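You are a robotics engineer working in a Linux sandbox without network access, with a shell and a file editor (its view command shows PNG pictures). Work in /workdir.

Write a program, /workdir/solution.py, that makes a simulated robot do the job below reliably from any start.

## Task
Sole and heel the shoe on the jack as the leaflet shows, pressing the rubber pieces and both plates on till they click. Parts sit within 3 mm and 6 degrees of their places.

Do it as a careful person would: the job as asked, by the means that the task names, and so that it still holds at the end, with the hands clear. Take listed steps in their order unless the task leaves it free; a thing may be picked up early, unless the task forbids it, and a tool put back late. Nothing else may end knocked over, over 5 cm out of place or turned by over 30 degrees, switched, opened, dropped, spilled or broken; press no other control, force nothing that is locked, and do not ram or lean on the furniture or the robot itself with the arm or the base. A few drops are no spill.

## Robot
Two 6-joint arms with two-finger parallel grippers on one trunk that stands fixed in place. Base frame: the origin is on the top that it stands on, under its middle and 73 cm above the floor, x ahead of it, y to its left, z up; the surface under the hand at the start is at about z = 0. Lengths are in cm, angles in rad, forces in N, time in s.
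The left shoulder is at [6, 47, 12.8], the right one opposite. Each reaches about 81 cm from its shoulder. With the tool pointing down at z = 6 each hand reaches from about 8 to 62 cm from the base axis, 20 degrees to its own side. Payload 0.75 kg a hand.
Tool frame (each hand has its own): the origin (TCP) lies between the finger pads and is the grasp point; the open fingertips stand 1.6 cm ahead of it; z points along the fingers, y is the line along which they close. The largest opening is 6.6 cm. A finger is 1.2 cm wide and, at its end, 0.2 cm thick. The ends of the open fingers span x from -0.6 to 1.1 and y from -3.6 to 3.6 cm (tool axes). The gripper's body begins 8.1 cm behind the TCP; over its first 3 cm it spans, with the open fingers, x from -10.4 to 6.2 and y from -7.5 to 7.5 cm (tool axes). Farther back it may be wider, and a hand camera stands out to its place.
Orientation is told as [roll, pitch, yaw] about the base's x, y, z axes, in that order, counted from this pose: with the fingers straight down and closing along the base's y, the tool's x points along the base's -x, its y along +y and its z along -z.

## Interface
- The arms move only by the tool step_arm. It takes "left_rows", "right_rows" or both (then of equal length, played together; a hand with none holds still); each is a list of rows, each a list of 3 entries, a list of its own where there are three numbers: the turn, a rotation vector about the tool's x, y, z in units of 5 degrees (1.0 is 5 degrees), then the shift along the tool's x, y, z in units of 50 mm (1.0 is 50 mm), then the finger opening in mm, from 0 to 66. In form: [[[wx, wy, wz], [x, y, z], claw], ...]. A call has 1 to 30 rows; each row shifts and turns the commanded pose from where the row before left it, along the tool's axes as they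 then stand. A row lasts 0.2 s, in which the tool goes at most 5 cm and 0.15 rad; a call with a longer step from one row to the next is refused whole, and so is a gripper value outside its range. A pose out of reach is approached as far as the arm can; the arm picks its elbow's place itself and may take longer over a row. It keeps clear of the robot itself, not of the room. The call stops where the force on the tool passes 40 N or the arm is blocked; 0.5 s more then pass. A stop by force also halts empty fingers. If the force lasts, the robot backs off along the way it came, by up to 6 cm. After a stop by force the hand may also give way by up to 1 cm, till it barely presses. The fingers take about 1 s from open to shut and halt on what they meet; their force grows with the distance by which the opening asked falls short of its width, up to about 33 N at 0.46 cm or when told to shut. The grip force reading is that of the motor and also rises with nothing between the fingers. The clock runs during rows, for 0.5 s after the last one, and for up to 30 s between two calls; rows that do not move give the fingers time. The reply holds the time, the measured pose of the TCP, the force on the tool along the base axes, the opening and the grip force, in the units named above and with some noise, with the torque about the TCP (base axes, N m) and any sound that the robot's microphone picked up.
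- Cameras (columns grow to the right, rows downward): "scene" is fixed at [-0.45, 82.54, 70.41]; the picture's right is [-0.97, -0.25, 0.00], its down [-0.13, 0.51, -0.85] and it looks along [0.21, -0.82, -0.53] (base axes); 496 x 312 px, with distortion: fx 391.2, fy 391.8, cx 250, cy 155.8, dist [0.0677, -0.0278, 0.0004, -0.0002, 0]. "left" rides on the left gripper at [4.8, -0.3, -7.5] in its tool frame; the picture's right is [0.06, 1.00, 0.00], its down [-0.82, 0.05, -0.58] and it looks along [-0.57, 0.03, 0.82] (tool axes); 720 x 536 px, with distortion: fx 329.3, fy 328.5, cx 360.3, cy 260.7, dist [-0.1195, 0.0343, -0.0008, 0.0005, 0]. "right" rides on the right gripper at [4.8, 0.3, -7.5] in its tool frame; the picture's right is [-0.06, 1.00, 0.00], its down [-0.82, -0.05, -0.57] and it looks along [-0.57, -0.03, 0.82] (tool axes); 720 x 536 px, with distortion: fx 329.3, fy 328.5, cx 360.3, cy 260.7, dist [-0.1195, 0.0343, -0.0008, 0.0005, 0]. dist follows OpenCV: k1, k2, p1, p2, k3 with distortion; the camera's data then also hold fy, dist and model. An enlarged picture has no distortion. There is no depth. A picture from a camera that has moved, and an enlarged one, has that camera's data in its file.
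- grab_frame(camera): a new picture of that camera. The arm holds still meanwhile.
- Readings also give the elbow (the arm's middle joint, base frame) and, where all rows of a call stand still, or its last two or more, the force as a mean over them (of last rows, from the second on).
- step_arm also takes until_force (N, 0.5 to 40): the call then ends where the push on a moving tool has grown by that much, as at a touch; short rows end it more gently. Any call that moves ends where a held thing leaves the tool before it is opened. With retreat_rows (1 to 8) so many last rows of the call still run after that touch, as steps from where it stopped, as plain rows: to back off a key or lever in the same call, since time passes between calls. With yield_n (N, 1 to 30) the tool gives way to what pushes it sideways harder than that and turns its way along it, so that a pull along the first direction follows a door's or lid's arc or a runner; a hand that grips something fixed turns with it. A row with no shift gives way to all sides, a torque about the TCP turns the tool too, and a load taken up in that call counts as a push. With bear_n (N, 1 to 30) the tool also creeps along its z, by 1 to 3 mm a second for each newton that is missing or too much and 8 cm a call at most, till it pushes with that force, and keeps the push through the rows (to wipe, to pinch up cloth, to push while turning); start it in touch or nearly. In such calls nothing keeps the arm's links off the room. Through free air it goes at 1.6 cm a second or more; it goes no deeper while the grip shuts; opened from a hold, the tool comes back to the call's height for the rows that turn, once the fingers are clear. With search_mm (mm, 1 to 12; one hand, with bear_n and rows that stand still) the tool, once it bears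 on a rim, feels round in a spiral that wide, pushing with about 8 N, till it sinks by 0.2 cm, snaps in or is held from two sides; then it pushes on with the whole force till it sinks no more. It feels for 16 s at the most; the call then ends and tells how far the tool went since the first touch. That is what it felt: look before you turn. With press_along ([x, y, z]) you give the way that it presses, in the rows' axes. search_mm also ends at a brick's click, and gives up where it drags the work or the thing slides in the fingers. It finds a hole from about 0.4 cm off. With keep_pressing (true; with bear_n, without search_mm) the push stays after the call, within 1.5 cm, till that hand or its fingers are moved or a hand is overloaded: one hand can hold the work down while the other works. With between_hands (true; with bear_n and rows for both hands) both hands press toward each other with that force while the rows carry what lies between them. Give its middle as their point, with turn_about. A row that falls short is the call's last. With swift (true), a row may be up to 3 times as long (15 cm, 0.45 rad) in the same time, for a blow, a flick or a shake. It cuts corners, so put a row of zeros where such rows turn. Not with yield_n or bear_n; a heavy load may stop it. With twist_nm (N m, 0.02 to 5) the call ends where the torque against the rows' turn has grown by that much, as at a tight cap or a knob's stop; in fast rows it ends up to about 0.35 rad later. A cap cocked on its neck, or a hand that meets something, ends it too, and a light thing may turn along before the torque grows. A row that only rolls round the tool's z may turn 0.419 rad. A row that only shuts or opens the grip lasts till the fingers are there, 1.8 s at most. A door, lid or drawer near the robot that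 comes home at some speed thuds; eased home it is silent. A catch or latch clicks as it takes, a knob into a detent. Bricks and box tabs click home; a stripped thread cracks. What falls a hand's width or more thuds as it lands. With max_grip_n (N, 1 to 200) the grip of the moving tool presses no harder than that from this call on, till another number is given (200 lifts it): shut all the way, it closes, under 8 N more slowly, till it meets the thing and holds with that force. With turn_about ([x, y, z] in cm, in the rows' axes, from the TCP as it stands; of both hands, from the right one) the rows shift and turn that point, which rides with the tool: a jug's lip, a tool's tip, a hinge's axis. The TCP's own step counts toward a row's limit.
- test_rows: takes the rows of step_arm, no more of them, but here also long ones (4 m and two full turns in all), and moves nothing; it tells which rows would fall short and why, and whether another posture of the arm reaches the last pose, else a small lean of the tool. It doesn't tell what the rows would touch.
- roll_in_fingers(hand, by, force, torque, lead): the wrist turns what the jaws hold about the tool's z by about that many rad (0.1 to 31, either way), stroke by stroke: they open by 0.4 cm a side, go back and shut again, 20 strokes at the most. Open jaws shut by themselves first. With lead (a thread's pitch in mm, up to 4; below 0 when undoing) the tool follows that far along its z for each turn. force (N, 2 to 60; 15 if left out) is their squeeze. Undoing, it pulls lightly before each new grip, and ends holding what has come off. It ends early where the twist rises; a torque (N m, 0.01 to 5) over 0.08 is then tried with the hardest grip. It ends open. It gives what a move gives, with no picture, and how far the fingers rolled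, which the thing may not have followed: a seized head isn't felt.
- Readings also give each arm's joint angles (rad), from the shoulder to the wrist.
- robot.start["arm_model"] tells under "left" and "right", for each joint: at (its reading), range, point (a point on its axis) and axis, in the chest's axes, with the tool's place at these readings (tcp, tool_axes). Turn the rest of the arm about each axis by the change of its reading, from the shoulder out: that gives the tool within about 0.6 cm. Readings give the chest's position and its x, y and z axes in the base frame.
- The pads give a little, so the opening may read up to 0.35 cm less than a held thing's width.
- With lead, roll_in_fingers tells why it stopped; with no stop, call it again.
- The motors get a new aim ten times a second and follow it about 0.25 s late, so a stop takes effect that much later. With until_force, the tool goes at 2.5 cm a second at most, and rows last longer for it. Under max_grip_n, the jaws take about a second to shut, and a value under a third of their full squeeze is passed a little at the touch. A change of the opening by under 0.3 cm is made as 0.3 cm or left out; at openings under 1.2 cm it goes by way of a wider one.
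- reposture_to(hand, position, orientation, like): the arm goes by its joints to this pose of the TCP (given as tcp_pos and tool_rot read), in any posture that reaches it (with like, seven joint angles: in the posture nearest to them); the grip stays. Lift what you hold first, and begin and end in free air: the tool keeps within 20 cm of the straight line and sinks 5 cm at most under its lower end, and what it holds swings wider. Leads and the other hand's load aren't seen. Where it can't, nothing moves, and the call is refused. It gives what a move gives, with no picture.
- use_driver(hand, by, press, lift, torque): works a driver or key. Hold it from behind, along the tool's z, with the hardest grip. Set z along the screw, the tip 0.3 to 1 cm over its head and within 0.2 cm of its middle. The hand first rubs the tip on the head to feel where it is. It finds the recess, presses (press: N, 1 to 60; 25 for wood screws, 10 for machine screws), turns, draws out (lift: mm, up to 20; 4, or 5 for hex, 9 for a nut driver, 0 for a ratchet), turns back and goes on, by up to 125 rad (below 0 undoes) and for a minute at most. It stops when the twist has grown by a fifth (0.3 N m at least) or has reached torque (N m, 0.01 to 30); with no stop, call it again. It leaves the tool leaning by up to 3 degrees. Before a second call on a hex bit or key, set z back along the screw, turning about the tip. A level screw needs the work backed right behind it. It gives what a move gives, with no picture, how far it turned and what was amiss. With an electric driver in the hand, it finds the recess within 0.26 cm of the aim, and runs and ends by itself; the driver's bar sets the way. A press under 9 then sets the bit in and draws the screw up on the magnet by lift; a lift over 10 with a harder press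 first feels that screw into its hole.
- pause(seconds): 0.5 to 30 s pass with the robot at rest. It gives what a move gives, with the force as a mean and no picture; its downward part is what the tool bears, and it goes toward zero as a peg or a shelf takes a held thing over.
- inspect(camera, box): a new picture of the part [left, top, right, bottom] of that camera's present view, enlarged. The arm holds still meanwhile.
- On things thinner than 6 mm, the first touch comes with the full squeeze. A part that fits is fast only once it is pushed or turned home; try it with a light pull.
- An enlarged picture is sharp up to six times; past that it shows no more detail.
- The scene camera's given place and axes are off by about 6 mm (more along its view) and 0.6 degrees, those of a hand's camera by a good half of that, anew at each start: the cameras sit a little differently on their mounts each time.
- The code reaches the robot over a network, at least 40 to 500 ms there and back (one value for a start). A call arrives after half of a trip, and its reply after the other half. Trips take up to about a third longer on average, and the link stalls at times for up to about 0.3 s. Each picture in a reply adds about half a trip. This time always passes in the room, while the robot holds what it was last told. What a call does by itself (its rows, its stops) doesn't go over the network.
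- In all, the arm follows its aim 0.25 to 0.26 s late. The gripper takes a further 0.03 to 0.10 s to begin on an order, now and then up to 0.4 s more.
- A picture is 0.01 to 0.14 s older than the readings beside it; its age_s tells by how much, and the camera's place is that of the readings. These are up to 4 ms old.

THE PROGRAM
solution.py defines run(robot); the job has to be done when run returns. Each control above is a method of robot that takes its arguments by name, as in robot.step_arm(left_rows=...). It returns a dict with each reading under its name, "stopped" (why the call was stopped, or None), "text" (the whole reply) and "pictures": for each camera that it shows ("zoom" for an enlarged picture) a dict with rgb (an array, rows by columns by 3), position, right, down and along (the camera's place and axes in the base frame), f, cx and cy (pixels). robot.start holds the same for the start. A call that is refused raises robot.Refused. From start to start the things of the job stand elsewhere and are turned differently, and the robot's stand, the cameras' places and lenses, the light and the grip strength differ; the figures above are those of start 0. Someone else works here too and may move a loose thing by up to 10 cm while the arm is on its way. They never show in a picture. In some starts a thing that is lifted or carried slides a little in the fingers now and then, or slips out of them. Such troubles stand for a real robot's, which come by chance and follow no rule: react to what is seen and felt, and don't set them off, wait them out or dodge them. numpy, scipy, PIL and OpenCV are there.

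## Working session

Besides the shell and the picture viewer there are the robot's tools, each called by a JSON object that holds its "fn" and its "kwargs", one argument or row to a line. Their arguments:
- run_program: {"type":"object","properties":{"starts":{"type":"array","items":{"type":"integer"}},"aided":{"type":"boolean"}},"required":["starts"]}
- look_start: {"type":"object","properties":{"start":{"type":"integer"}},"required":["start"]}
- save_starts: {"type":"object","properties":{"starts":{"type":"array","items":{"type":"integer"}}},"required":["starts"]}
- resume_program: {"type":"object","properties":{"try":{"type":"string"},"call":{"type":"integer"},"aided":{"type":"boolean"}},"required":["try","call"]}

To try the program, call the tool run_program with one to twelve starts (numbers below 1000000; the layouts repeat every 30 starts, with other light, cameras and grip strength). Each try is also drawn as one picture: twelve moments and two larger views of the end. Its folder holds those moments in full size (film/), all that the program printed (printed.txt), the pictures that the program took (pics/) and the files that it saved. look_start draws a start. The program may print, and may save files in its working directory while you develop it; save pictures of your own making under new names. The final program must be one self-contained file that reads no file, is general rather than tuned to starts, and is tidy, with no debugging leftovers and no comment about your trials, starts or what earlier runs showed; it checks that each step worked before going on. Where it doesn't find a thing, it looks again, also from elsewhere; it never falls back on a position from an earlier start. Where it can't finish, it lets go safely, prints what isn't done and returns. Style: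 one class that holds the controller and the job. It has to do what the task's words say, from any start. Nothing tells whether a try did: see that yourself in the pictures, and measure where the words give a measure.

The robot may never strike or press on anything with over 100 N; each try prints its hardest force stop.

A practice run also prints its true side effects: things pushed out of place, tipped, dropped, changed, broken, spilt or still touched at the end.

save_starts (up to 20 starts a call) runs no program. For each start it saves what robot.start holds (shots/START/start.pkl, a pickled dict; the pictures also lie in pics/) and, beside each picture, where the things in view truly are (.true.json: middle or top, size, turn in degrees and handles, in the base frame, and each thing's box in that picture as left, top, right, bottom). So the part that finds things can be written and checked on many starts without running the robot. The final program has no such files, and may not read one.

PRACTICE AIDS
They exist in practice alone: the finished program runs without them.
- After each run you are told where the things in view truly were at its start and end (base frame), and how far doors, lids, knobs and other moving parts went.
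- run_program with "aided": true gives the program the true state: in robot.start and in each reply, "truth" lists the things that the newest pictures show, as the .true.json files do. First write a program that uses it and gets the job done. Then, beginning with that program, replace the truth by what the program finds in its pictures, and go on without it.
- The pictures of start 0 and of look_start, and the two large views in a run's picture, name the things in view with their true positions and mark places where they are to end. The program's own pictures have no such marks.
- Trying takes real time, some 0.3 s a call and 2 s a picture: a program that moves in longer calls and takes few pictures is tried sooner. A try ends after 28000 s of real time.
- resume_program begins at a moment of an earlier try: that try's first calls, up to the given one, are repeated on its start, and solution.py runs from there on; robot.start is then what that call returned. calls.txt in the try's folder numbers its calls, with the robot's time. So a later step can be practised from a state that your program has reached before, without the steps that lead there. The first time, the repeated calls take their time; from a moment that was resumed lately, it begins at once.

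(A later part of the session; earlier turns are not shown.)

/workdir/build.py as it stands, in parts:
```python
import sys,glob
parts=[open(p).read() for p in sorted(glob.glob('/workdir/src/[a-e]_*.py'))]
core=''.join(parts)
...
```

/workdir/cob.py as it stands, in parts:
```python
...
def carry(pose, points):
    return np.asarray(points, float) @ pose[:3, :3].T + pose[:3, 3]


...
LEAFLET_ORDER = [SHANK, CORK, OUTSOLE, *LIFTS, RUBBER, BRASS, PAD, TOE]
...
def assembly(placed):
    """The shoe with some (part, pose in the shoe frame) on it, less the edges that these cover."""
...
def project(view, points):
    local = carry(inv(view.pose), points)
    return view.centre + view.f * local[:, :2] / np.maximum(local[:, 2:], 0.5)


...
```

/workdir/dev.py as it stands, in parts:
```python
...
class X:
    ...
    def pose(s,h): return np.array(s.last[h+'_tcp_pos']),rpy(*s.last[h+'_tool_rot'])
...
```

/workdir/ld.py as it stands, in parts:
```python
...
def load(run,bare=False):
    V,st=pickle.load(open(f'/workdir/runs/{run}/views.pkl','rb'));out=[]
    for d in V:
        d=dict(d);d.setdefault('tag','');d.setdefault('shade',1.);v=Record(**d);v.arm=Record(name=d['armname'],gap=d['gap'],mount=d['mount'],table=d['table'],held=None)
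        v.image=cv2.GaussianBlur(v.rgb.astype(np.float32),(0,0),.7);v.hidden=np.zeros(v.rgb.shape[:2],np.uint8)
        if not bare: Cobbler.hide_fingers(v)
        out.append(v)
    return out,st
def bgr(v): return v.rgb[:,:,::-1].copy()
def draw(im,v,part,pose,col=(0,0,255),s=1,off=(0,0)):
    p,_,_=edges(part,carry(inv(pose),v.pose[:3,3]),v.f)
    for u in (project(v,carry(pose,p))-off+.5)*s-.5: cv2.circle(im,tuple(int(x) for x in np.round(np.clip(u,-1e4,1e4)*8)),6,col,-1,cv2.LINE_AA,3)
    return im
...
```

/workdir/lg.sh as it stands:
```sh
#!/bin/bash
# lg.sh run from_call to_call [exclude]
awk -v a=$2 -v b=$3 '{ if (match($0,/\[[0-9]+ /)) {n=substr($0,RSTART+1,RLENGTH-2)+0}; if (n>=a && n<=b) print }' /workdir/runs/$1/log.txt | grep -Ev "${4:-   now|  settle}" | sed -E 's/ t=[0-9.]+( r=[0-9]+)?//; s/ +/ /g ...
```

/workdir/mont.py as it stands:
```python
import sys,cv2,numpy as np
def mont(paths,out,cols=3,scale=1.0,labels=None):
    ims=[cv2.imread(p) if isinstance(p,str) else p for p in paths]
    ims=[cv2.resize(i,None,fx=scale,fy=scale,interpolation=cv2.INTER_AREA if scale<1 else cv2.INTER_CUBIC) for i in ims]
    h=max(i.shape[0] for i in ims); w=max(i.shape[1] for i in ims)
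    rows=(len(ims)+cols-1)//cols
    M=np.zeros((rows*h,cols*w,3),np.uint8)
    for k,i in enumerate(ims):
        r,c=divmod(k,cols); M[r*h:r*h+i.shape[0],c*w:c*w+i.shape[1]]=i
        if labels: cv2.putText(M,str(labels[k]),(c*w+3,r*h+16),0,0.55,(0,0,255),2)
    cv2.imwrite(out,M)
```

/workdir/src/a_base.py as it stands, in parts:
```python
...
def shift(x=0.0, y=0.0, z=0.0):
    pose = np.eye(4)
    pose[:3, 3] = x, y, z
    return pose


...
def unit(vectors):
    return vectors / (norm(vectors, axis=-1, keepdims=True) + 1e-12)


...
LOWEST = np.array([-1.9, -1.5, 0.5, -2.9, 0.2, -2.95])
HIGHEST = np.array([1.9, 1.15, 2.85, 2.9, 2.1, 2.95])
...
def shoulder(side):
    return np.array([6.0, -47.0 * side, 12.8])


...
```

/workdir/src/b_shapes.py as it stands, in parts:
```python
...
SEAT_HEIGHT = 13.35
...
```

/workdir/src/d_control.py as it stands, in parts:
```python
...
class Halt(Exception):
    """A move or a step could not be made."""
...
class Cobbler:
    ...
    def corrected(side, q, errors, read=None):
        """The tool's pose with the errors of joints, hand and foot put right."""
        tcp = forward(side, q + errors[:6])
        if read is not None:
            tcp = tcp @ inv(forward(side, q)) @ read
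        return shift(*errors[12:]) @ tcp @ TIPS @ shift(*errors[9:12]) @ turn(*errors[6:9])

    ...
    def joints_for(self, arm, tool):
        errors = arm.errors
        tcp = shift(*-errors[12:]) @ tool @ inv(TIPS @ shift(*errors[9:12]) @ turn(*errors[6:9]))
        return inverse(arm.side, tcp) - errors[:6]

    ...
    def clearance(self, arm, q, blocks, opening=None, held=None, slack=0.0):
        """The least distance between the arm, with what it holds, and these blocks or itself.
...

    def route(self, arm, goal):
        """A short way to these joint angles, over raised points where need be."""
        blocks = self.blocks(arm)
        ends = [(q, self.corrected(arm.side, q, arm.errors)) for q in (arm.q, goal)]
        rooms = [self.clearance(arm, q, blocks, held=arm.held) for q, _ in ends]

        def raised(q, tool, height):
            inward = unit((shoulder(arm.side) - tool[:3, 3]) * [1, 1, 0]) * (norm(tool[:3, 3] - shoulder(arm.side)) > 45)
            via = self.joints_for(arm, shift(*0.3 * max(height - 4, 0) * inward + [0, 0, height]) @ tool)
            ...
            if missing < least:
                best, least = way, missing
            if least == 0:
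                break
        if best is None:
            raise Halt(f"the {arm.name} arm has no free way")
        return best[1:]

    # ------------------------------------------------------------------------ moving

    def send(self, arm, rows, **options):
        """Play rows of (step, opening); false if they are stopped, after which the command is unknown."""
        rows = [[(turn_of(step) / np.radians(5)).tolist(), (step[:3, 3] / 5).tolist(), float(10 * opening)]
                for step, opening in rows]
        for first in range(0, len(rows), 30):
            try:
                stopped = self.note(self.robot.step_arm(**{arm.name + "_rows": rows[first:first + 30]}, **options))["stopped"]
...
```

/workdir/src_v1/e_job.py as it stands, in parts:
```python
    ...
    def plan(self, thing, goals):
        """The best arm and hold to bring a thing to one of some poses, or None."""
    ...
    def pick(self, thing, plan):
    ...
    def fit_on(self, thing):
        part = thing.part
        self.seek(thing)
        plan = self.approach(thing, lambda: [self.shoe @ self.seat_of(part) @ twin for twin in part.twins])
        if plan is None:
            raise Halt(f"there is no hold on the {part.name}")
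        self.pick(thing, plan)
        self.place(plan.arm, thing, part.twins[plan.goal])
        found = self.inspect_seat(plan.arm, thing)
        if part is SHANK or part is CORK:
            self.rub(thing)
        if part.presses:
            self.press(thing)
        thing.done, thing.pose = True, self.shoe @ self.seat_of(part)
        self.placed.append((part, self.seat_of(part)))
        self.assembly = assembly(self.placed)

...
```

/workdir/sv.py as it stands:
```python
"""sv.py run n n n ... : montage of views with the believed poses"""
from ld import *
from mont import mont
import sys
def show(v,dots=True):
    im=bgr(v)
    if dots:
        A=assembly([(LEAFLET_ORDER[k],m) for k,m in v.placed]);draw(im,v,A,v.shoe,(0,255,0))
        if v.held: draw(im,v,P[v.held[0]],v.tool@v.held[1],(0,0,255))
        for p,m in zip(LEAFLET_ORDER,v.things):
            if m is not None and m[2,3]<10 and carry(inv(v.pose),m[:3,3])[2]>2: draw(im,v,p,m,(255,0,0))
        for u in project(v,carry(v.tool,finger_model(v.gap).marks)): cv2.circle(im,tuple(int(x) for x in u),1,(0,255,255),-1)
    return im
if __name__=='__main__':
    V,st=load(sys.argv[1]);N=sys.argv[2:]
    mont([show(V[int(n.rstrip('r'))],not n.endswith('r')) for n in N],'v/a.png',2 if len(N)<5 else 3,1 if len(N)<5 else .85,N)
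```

```bash
cd /workdir && cat > ed.py <<'E'
def sub(path,old,new,count=1):
    path='/workdir/src/'+path;s=open(path).read();assert s.count(old)>=1,(path,old);open(path,'w').write(s.replace(old,new,count))
def between(path,a,b,new):
    path='/workdir/src/'+path;s=open(path).read();i=s.index(a);j=s.index(b,i);open(path,'w').write(s[:i]+new+s[j:])
A,B,C,D,E,F='a_base.py','b_shapes.py','c_vision.py','d_control.py','e_job.py','e_job2.py'
E
python - <<'X'
from ed import *
between(D,'    def route(','    # ------------------------------------------------------------------------ moving','''    def way_out(self, arm, q, blocks):
        """Nothing where the hand can rise freely from these joint angles, else a point beside them where it can."""
        tool = self.corrected(arm.side, q, arm.errors)

        def room(x, y):
            moves = [shift(x * k, y * k, 0.5) for k in (0.5, 1)] + [shift(x, y, z) for z in (4, 8, 12)]
            way = np.clip(self.joints_for(arm, moves @ tool), LOWEST, HIGHEST)
            return min([2.0] + [self.clearance(arm, via, blocks, held=arm.held) for via in way]) - 0.05 * np.hypot(x, y)

        if tool[2, 3] > SEAT_HEIGHT - 3 or room(0, 0) > 0.5:
            return []
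        asides = [(reach * np.cos(way), reach * np.sin(way)) for reach in (0, 4, 8) for way in np.arange(8) * np.pi / 4]
        return [self.joints_for(arm, shift(*max(asides, key=lambda aside: room(*aside)), 0.5) @ tool)]

    def route(self, arm, goal):
        """A short way to these joint angles, over raised points where need be."""
        blocks = self.blocks(arm)
        places = [self.corrected(arm.side, q, arm.errors)[:3, 3] for q in (arm.q, goal)]
        rooms = [self.clearance(arm, q, blocks, held=arm.held) for q in (arm.q, goal)]

        def raised(q, height):
            tool = self.corrected(arm.side, q, arm.errors)
            inward = unit((shoulder(arm.side) - tool[:3, 3]) * [1, 1, 0]) * (norm(tool[:3, 3] - shoulder(arm.side)) > 45)
            via = self.joints_for(arm, shift(*0.3 * max(height - 4, 0) * inward + [0, 0, height]) @ tool)
            via[[3, 5]] = np.where(np.abs(via - q) > 2, q, via)[[3, 5]]
            return np.clip(via, LOWEST, HIGHEST)

        def length(way):
            return sum(norm((b - a) * [40, 40, 25, 15, 20, 15]) for a, b in zip(way, way[1:]))

        def shortfall(way, limit):
            worst = 0.0
            for a, b in zip(way, way[1:]):
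                for q in np.linspace(a, b, int(length([a, b]) / 2.5) + 2)[1:]:
                    place = self.corrected(arm.side, q, arm.errors)[:3, 3]
                    need = min([2.5] + [room - 0.3 + 0.2 * norm(place - end) for room, end in zip(rooms, places)])
                    worst = max(worst, need - self.clearance(arm, q, blocks, held=arm.held))
                    if worst >= limit:
                        return worst
            return worst

        def climbs(q):
            foot = [q] + self.way_out(arm, q, blocks)
            return [[q]] + [foot + [raised(foot[-1], height)] for height in (3, 7, 13, 20, 27)]

        middle = (arm.q + goal) / 2
        overhead = np.r_[middle[0], -0.45, 1.45, 0, 1.7, middle[5]]
        ways = [up + over + down[::-1] for up, down, over in itertools.product(climbs(arm.q), climbs(goal), ([], [overhead]))]
        best, least = None, 2.0
        for way in sorted(ways, key=length):
            missing = shortfall(way, least)
            if missing < least:
                best, least = way, missing
            if least == 0:
                break
        self.say("      route", len(best or []), "%.2f" % least)
        if best is None:
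            raise Halt(f"the {arm.name} arm has no free way")
        return best[1:]

''')
sub(F,'''        self.pick(thing, plan)
        if plan.seat is None:''','''        # A hold that comes to nothing is less likely to be chosen the next time.
        thing.holds.cost += 0.2 * np.exp(-np.square(thing.holds.tool - plan.tool).sum(axis=(1, 2)))
        self.pick(thing, plan)
        if plan.seat is None:''')
X
python build.py x_first; ls runs/021_start0/ck*; cat > resume.txt <<'E'
021_start0 155 c.upto=4
020_start2 211
E
```

```text
runs/021_start0/ck_134.pkl
runs/021_start0/ck_155.pkl
```

{"fn": "resume_program", "kwargs": {
  "try": "020_start2",
  "call": 211
}}

```text
start 2: the program ran to its end; ended at 859 s after 309 calls; force stops 0; side effects: none; picture: runs/022_start2/film.png
truly, at the start (base frame, cm): steel shank middle [45.5, 7.8, 0.3], turned 143.0 degrees; cork filler middle [47.6, 22.8, 2.0], turned -102.0 degrees; leather outsole middle [30.1, 32.3, 1.2], turned -11.0 degrees; brown heel lift middle [23.4, -30.4, 2.1], turned -84.0 degrees; tan heel lift middle [32.7, -29.4, 2.1], turned -84.0 degrees; brown heel lift middle [33.7, -38.6, 2.1], turned -84.0 degrees; tan heel lift middle [24.3, -39.6, 2.1], turned -84.0 degrees; rubber heel piece middle [25.3, -48.7, 2.1], turned -84.0 degrees; brass heel plate middle [34.4, -45.1, 1.8], turned -84.0 degrees; steel toe plate middle [35.1, -50.8, 2.0], turned -84.0 degrees; rubber grip pad middle [45.7, 13.8, 1.8], turned -102.0 degrees; lasted shoe middle [27.5, -6.0, 10.3], turned -90.0 degrees; leaflet middle [56.0, -33.8, 13.3], turned -100.0 degrees; heel parts board middle [29.0, -39.3, 0.9], turned -84.0 degrees; sole parts board middle [42.0, 25.5, 1.8], turned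 -102.0 degrees
truly, at the end (base frame, cm): steel shank middle [27.8, -4.2, 13.9], turned -90.0 degrees; leather outsole middle [27.5, -6.0, 14.4], turned -90.0 degrees; brown heel lift middle [27.5, 2.8, 15.0], turned -88.0 degrees; tan heel lift middle [27.4, 2.8, 15.5], turned -90.0 degrees; brown heel lift middle [27.4, 2.9, 14.0], turned -90.0 degrees; tan heel lift middle [27.5, 2.9, 14.5], turned -90.0 degrees; rubber heel piece middle [24.6, -47.5, 2.1], turned -89.0 degrees; brass heel plate middle [34.4, -45.1, 1.8], turned -84.0 degrees; steel toe plate middle [35.1, -50.8, 2.0], turned -84.0 degrees; rubber grip pad middle [45.7, 13.8, 1.8], turned -102.0 degrees; heel parts board middle [29.0, -39.2, 0.9], turned -84.0 degrees; leaflet middle [56.0, -33.8, 13.3], turned -100.0 degrees; sole parts board middle [42.0, 25.5, 1.8], turned -102.0 degrees
failed ['rubber heel piece']
```

```bash
cd /workdir && ./lg.sh 022_start2 211 400 "   now|  settle| lower | route|examine" | cut -c1-170
```

```text
[211] CHECKPOINT 211 tan heel lift
[211] plan tan heel lift right cost .19 tilt 7 [2.685 .07 .16 ] w 5.94 
[219] at part [-.006 .002 .002 .023 .047 -.032] [ .7 -1. 6.2]
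[220] gripped 5.82 5.935 [ .001 -.001 .004 -.002 . .02 ] [ .6 -1. 9.3]
 [221] step_arm ['stopped in row 6 (right hand): the held thing left the tool; the commanded pose is now the measured one']
[221] HALT the tan heel lift has slipped out
[226] assign tan heel lift .92 [ 25.29 -39.72 1.612] 1
[226] plan tan heel lift right cost .19 tilt 14 [2.571 .065 .219] w 5.94 
[234] at part [-.002 -.001 -. .096 -.002 .116] [-.9 -1. 5. ]
[235] gripped 5.86 5.935 [ .002 .002 . -.013 .011 .018] [ .5 -.1 5.5]
[238] hold 7 sup .91 seen .87 [ .003 -.006 .029 -.114 .001 .014]
[238] shoe 7 sup .76 seen .53 [-. .026 -.004 .117 -.064 -.044]
[241] hold 8 sup .90 seen .88 [-. . . -.007 .001 . ]
[241] shoe 8 sup .80 seen .16 [ .024 .012 .005 -.025 -.049 -.023]
[244] hold 9 sup .91 seen .88 [ . -.011 . -.003 .002 .01 ]
[244] shoe 9 sup .70 seen .16 [-. .025 .014 .067 .016 .017]
[244] thread (0, 0) miss .8 entry 1.95 [ .031 -.03 2.144 .03 -.03 2.068]
[246] hold 10 sup .90 seen .88 [ . -.001 . -.001 . .001]
[246] shoe 10 sup .81 seen .18 [ .025 .011 .004 -.003 -.062 -.025]
[252] hold 11 sup .87 seen .84 [-.001 -.113 -.001 -.026 -.002 .059]
[252] shoe 11 sup .78 seen .14 [ .022 -.007 .018 -.184 -.113 .172]
[252] thread (0, 0) miss .8 entry 1.95 [-.064 -.139 1.67 -.084 -.142 1.348]
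[254] hold 12 sup .90 seen .88 [ .001 .113 -. -.02 -.005 -.052]
[254] shoe 12 sup .78 seen .16 [ .023 -.005 .015 -.191 -.143 .189]
[256] hold 13 sup .85 seen .88 [ .001 .018 -.001 -.015 -.003 -.009]
[256] shoe 13 sup .77 seen .15 [ .018 -.015 .018 -.186 -.096 .156]
[264] hold 14 sup .88 seen .88 [ .001 .004 . -.055 -.002 .015]
[264] shoe 14 sup .78 seen .15 [ .008 .012 .009 .004 -.057 .102]
[264] thread (.1, 0) miss 2.6 entry 1.95 [-.058 .059 1.31 -.058 .054 1.317]
[270] seat 15 tan heel lift sup .87 merit .83 colour .86
[270] shoe 15 sup .96 seen .11 [-.006 -.003 .001 -.017 .03 .031]
[270] lies [ .001 . . -.047 -.027 .013] astray .06
[270] CHECKPOINT 270 brown heel lift
[270] plan brown heel lift right cost .18 tilt 14 [2.571 .065 .219] w 5.94 
[278] at part [-.002 .003 -.001 .141 -.116 .083] [.7 .9 5.6]
[279] gripped 5.89 5.935 [ . . -. .02 .011 .03 ] [-.1 -.3 9.3]
[282] hold 19 sup .92 seen .87 [ .005 -.005 .034 -.144 .014 .022]
[282] shoe 19 sup .75 seen .49 [-.032 .005 .002 .007 .233 -.021]
[285] hold 20 sup .88 seen .88 [ . -.001 .001 -.003 .003 .005]
[285] shoe 20 sup .78 seen .15 [-.009 .008 .005 .03 -.056 .07 ]
[288] hold 21 sup .85 seen .87 [-.001 -.002 -. .002 -.003 -.004]
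[288] shoe 21 sup .91 seen .13 [-.017 -.001 -.001 .026 .045 .009]
[288] thread (0, 0) miss .9 entry 1.45 [-.091 .053 .609 -.091 .05 .597]
[294] seat 22 brown heel lift sup .89 merit .69 colour .44
[294] shoe 22 sup .97 seen .11 [-.001 -.002 -.001 .048 .031 .032]
[294] lies [ .003 .001 .003 .016 .092 -.004] astray .11
[294] CHECKPOINT 294 tan heel lift
[294] plan tan heel lift right cost .17 tilt 14 [2.571 .065 .219] w 5.94 
[302] at part [ .004 .002 -. -.015 -.097 -.01 ] [. . 4.6]
[303] gripped 5.87 5.935 [-.005 -.003 -.001 -.002 -.034 .134] [-2.9 -1.2 2.3]
[306] hold 26 sup .88 seen .88 [ .005 -.004 .019 -.103 .006 -.081]
[306] shoe 26 sup .86 seen .45 [ .002 .003 .005 -.009 .043 -.001]
[309] hold 27 sup .88 seen .88 [ .001 .001 .002 -.001 .007 -.011]
[309] shoe 27 sup .90 seen .15 [-.016 -.006 .001 -.03 .111 -.032]
[313] hold 28 sup .88 seen .88 [-.001 .002 -.001 .003 -.003 -.011]
[313] shoe 28 sup .91 seen .13 [-.016 -.032 .009 -.102 -.001 -.039]
[313] thread (0, 0) miss .9 entry .95 [-.041 .042 .434 -.041 .037 .415]
[319] seat 29 tan heel lift sup .84 merit .81 colour .89
[319] shoe 29 sup .90 seen .12 [ .005 -.037 .011 -.177 -.039 -.016]
[319] lies [ .001 . . -.038 -.024 .007] astray .05
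[319] CHECKPOINT 319 rubber heel piece
[319] plan rubber heel piece right cost .20 tilt 14 [2.571 .065 .269] w 5.94 
[327] at part [ .004 .006 -.005 -.094 .021 -.052] [ 1. -1.6 6. ]
[328] gripped 5.38 5.935 [-.003 -.001 .006 -.008 -.057 .059] [-.7 -.1 8. ]
[328] HALT the fingers missed the rubber heel piece
[332] plan rubber heel piece right cost .24 tilt 14 [2.571 .065 .269] w 5.94 
[342] at part [ .002 .001 .003 -.063 .054 -.053] [ .2 -1. 4.6]
[343] gripped 5.38 5.935 [-. .002 .002 .007 -.021 .02 ] [ .5 -.6 9.2]
[343] HALT the fingers missed the rubber heel piece
[347] plan rubber heel piece right cost .32 tilt 14 [2.571 .065 .269] w 5.94 
[357] at part [ .002 .001 -.001 -.109 .035 -.088] [ .9 -1.7 5.7]
[358] gripped 5.39 5.935 [-. . -. .031 -.031 .05 ] [ 2.8 -3.1 5.1]
[358] HALT the fingers missed the rubber heel piece
[362] plan rubber heel piece right cost .42 tilt 14 [2.571 .065 .269] w 5.94 
[371] at part [ .003 .003 .006 -.047 .06 -.069] [ 1.2 -1.1 6.1]
[372] gripped 5.38 5.935 [-.003 -.003 -.001 .038 -.053 .072] [.4 .4 5.9]
[372] HALT the fingers missed the rubber heel piece
[376] plan rubber heel piece right cost .40 tilt 14 [1.474 .013 .269] w 6.09 
[384] at part [-.003 -. . .065 -.045 -.005] [-1.1 . 5.1]
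[385] gripped 5.54 6.089 [ .002 -.001 .003 -.001 .012 .031] [ 1.5 -.9 6.1]
[385] HALT the fingers missed the rubber heel piece
[389] plan rubber heel piece right cost .56 tilt 14 [2.571 .065 .269] w 5.94 
[393] plan rubber heel piece right cost .56 tilt 14 [1.474 .013 .269] w 6.09 
```

```bash
cd /workdir && python sv.py 022_start2 7 8 19 29
```

```text
(no output)
```

View /workdir/v/a.png

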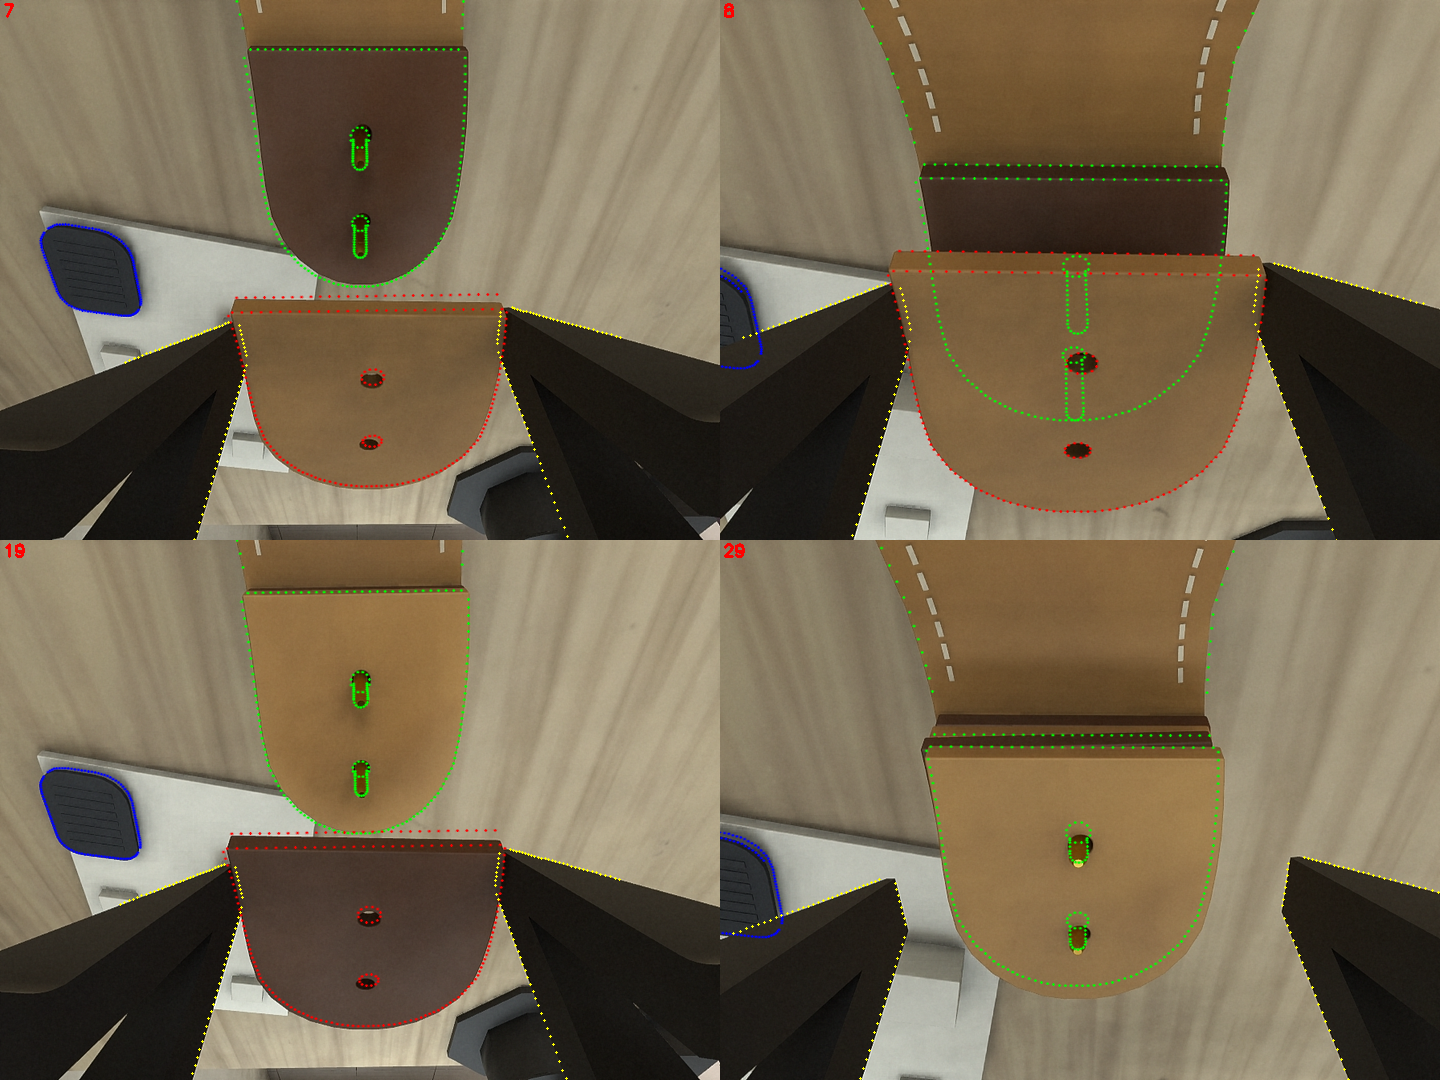

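```bash
cd /workdir && ./lg.sh 022_start2 241 265 "   now|route|examine|hold|shoe" | cut -c1-150; cat > t.py <<'E'
from ld import *
from mont import mont
ims=[];lab=[]
V,st=load('022_start2')
for n in (7,15,19,22,26,29):
    v=V[n];A=assembly([(LEAFLET_ORDER[k],m) for k,m in v.placed])
    u=project(v,carry(v.shoe,[(-8.68,0,2.2)]))[0];h=v.f/norm(carry(v.shoe,(-8.68,0,2))-v.pose[:3,3])*2.2;s=250/h
    im=cv2.warpAffine(bgr(v),np.array([[s,0,-(u[0]-h)*s+s/2-.5],[0,s,-(u[1]-h)*s+s/2-.5]]),(500,500),flags=cv2.INTER_CUBIC)
    im=np.clip(im*(1.8 if im.mean()<80 else 1.1),0,255).astype(np.uint8)
    A.pieces=[];draw(im,v,A,v.shoe,(0,255,0),s,u-h);ims.append(im);lab.append(str(n))
mont(ims,'v/a.png',3,1,lab)
E
python t.py
```

```text
[241] settle [ .004 -.006 .006 -.129 .002 -.215] [ 1. -1. 1. -1. -1. -1.]
[242] settle [ .004 -.003 -.006 .036 .004 -.122] [ 1. -1. 1. -1. -1. -1.]
[243] lower [-.018 .01 -. .017 .007 -.801] [ 7.8 11.9 8.2]
[244] thread (0, 0) miss .8 entry 1.95 [ .031 -.03 2.144 .03 -.03 2.068]
[246] settle [-.011 .003 .004 -.074 -.343 -.278] [ 1. 1. -1. -1. 1. 1.]
[247] settle [ .008 .004 -.004 -.108 -.122 -.033] [ 1. 1. -1. -1. 1. -1.]
[248] settle [ .009 -.005 -.002 .045 -.069 -.04 ] [-1. 1. -1. 1. 1. 1.]
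[249] settle [ .01 -.005 .003 -.065 -.038 -.102] [-1. 1. -1. -1. 1. 1.]
[250] settle [ .011 -.005 -.004 -.04 -.025 -.068] [-1. 1. -1. -1. 1. -1.]
[251] lower [-.011 .001 .003 .141 -.04 -.012] [11.1 23.4 3.9]
[252] thread (0, 0) miss .8 entry 1.95 [-.064 -.139 1.67 -.084 -.142 1.348]
[256] settle [ .032 -.002 -.003 .189 -.156 .94 ] [-1. -1. 1. 1. -1. -1.]
[257] settle [ .02 -.007 -.004 .225 -.127 .619] [-1. -1. 1. 1. -1. -1.]
[258] settle [ .015 -.01 -.006 .204 -.122 .533] [-1. -1. 1. -1. -1. -1.]
[259] settle [ .01 .002 -.001 -.017 .067 -.037] [-1. -1. 1. -1. -1. 1.]
[260] settle [ .007 . .004 -.016 .095 -.093] [-1. -1. 1. 1. -1. 1.]
[261] settle [ .002 -. .002 -.085 .128 -.166] [-1. -1. 1. 1. -1. -1.]
[262] settle [-.002 .002 -.003 -.037 .132 -.188] [ 1. -1. 1. 1. -1. -1.]
[263] lower [-.002 .002 .001 -.053 -.102 -.071] [2.7 5. 6.4]
[264] thread (.1, 0) miss 2.6 entry 1.95 [-.058 .059 1.31 -.058 .054 1.317]
[265] lower [ .005 -.001 .002 -.035 -.01 .065] [1. 7.3 6.8]
```

View /workdir/v/a.png

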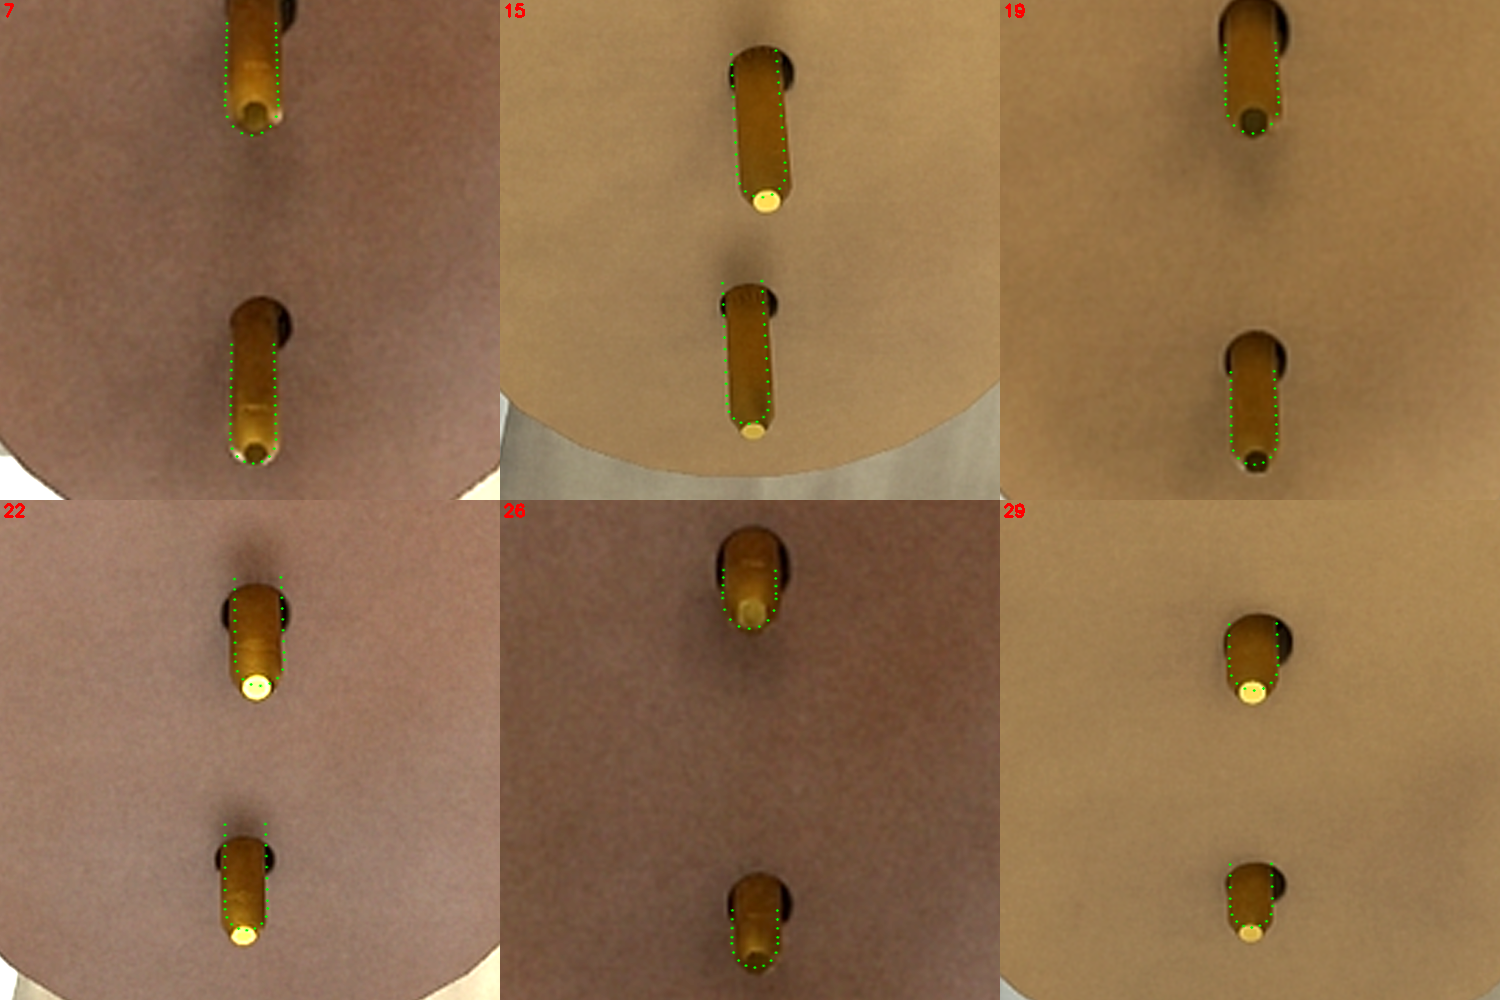

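```bash
cd /workdir && wc -l src/* && ls runs | tail -5
```

```text
   164 src/a_base.py
   218 src/b_shapes.py
   297 src/c_vision.py
   485 src/d_control.py
    91 src/e_job.py
   569 src/e_job2.py
    31 src/x_collect.py
    16 src/x_first.py
    33 src/x_fric.py
    21 src/x_touch.py
  1925 total
019_start8
020_start0
020_start2
021_start0
022_start2
```

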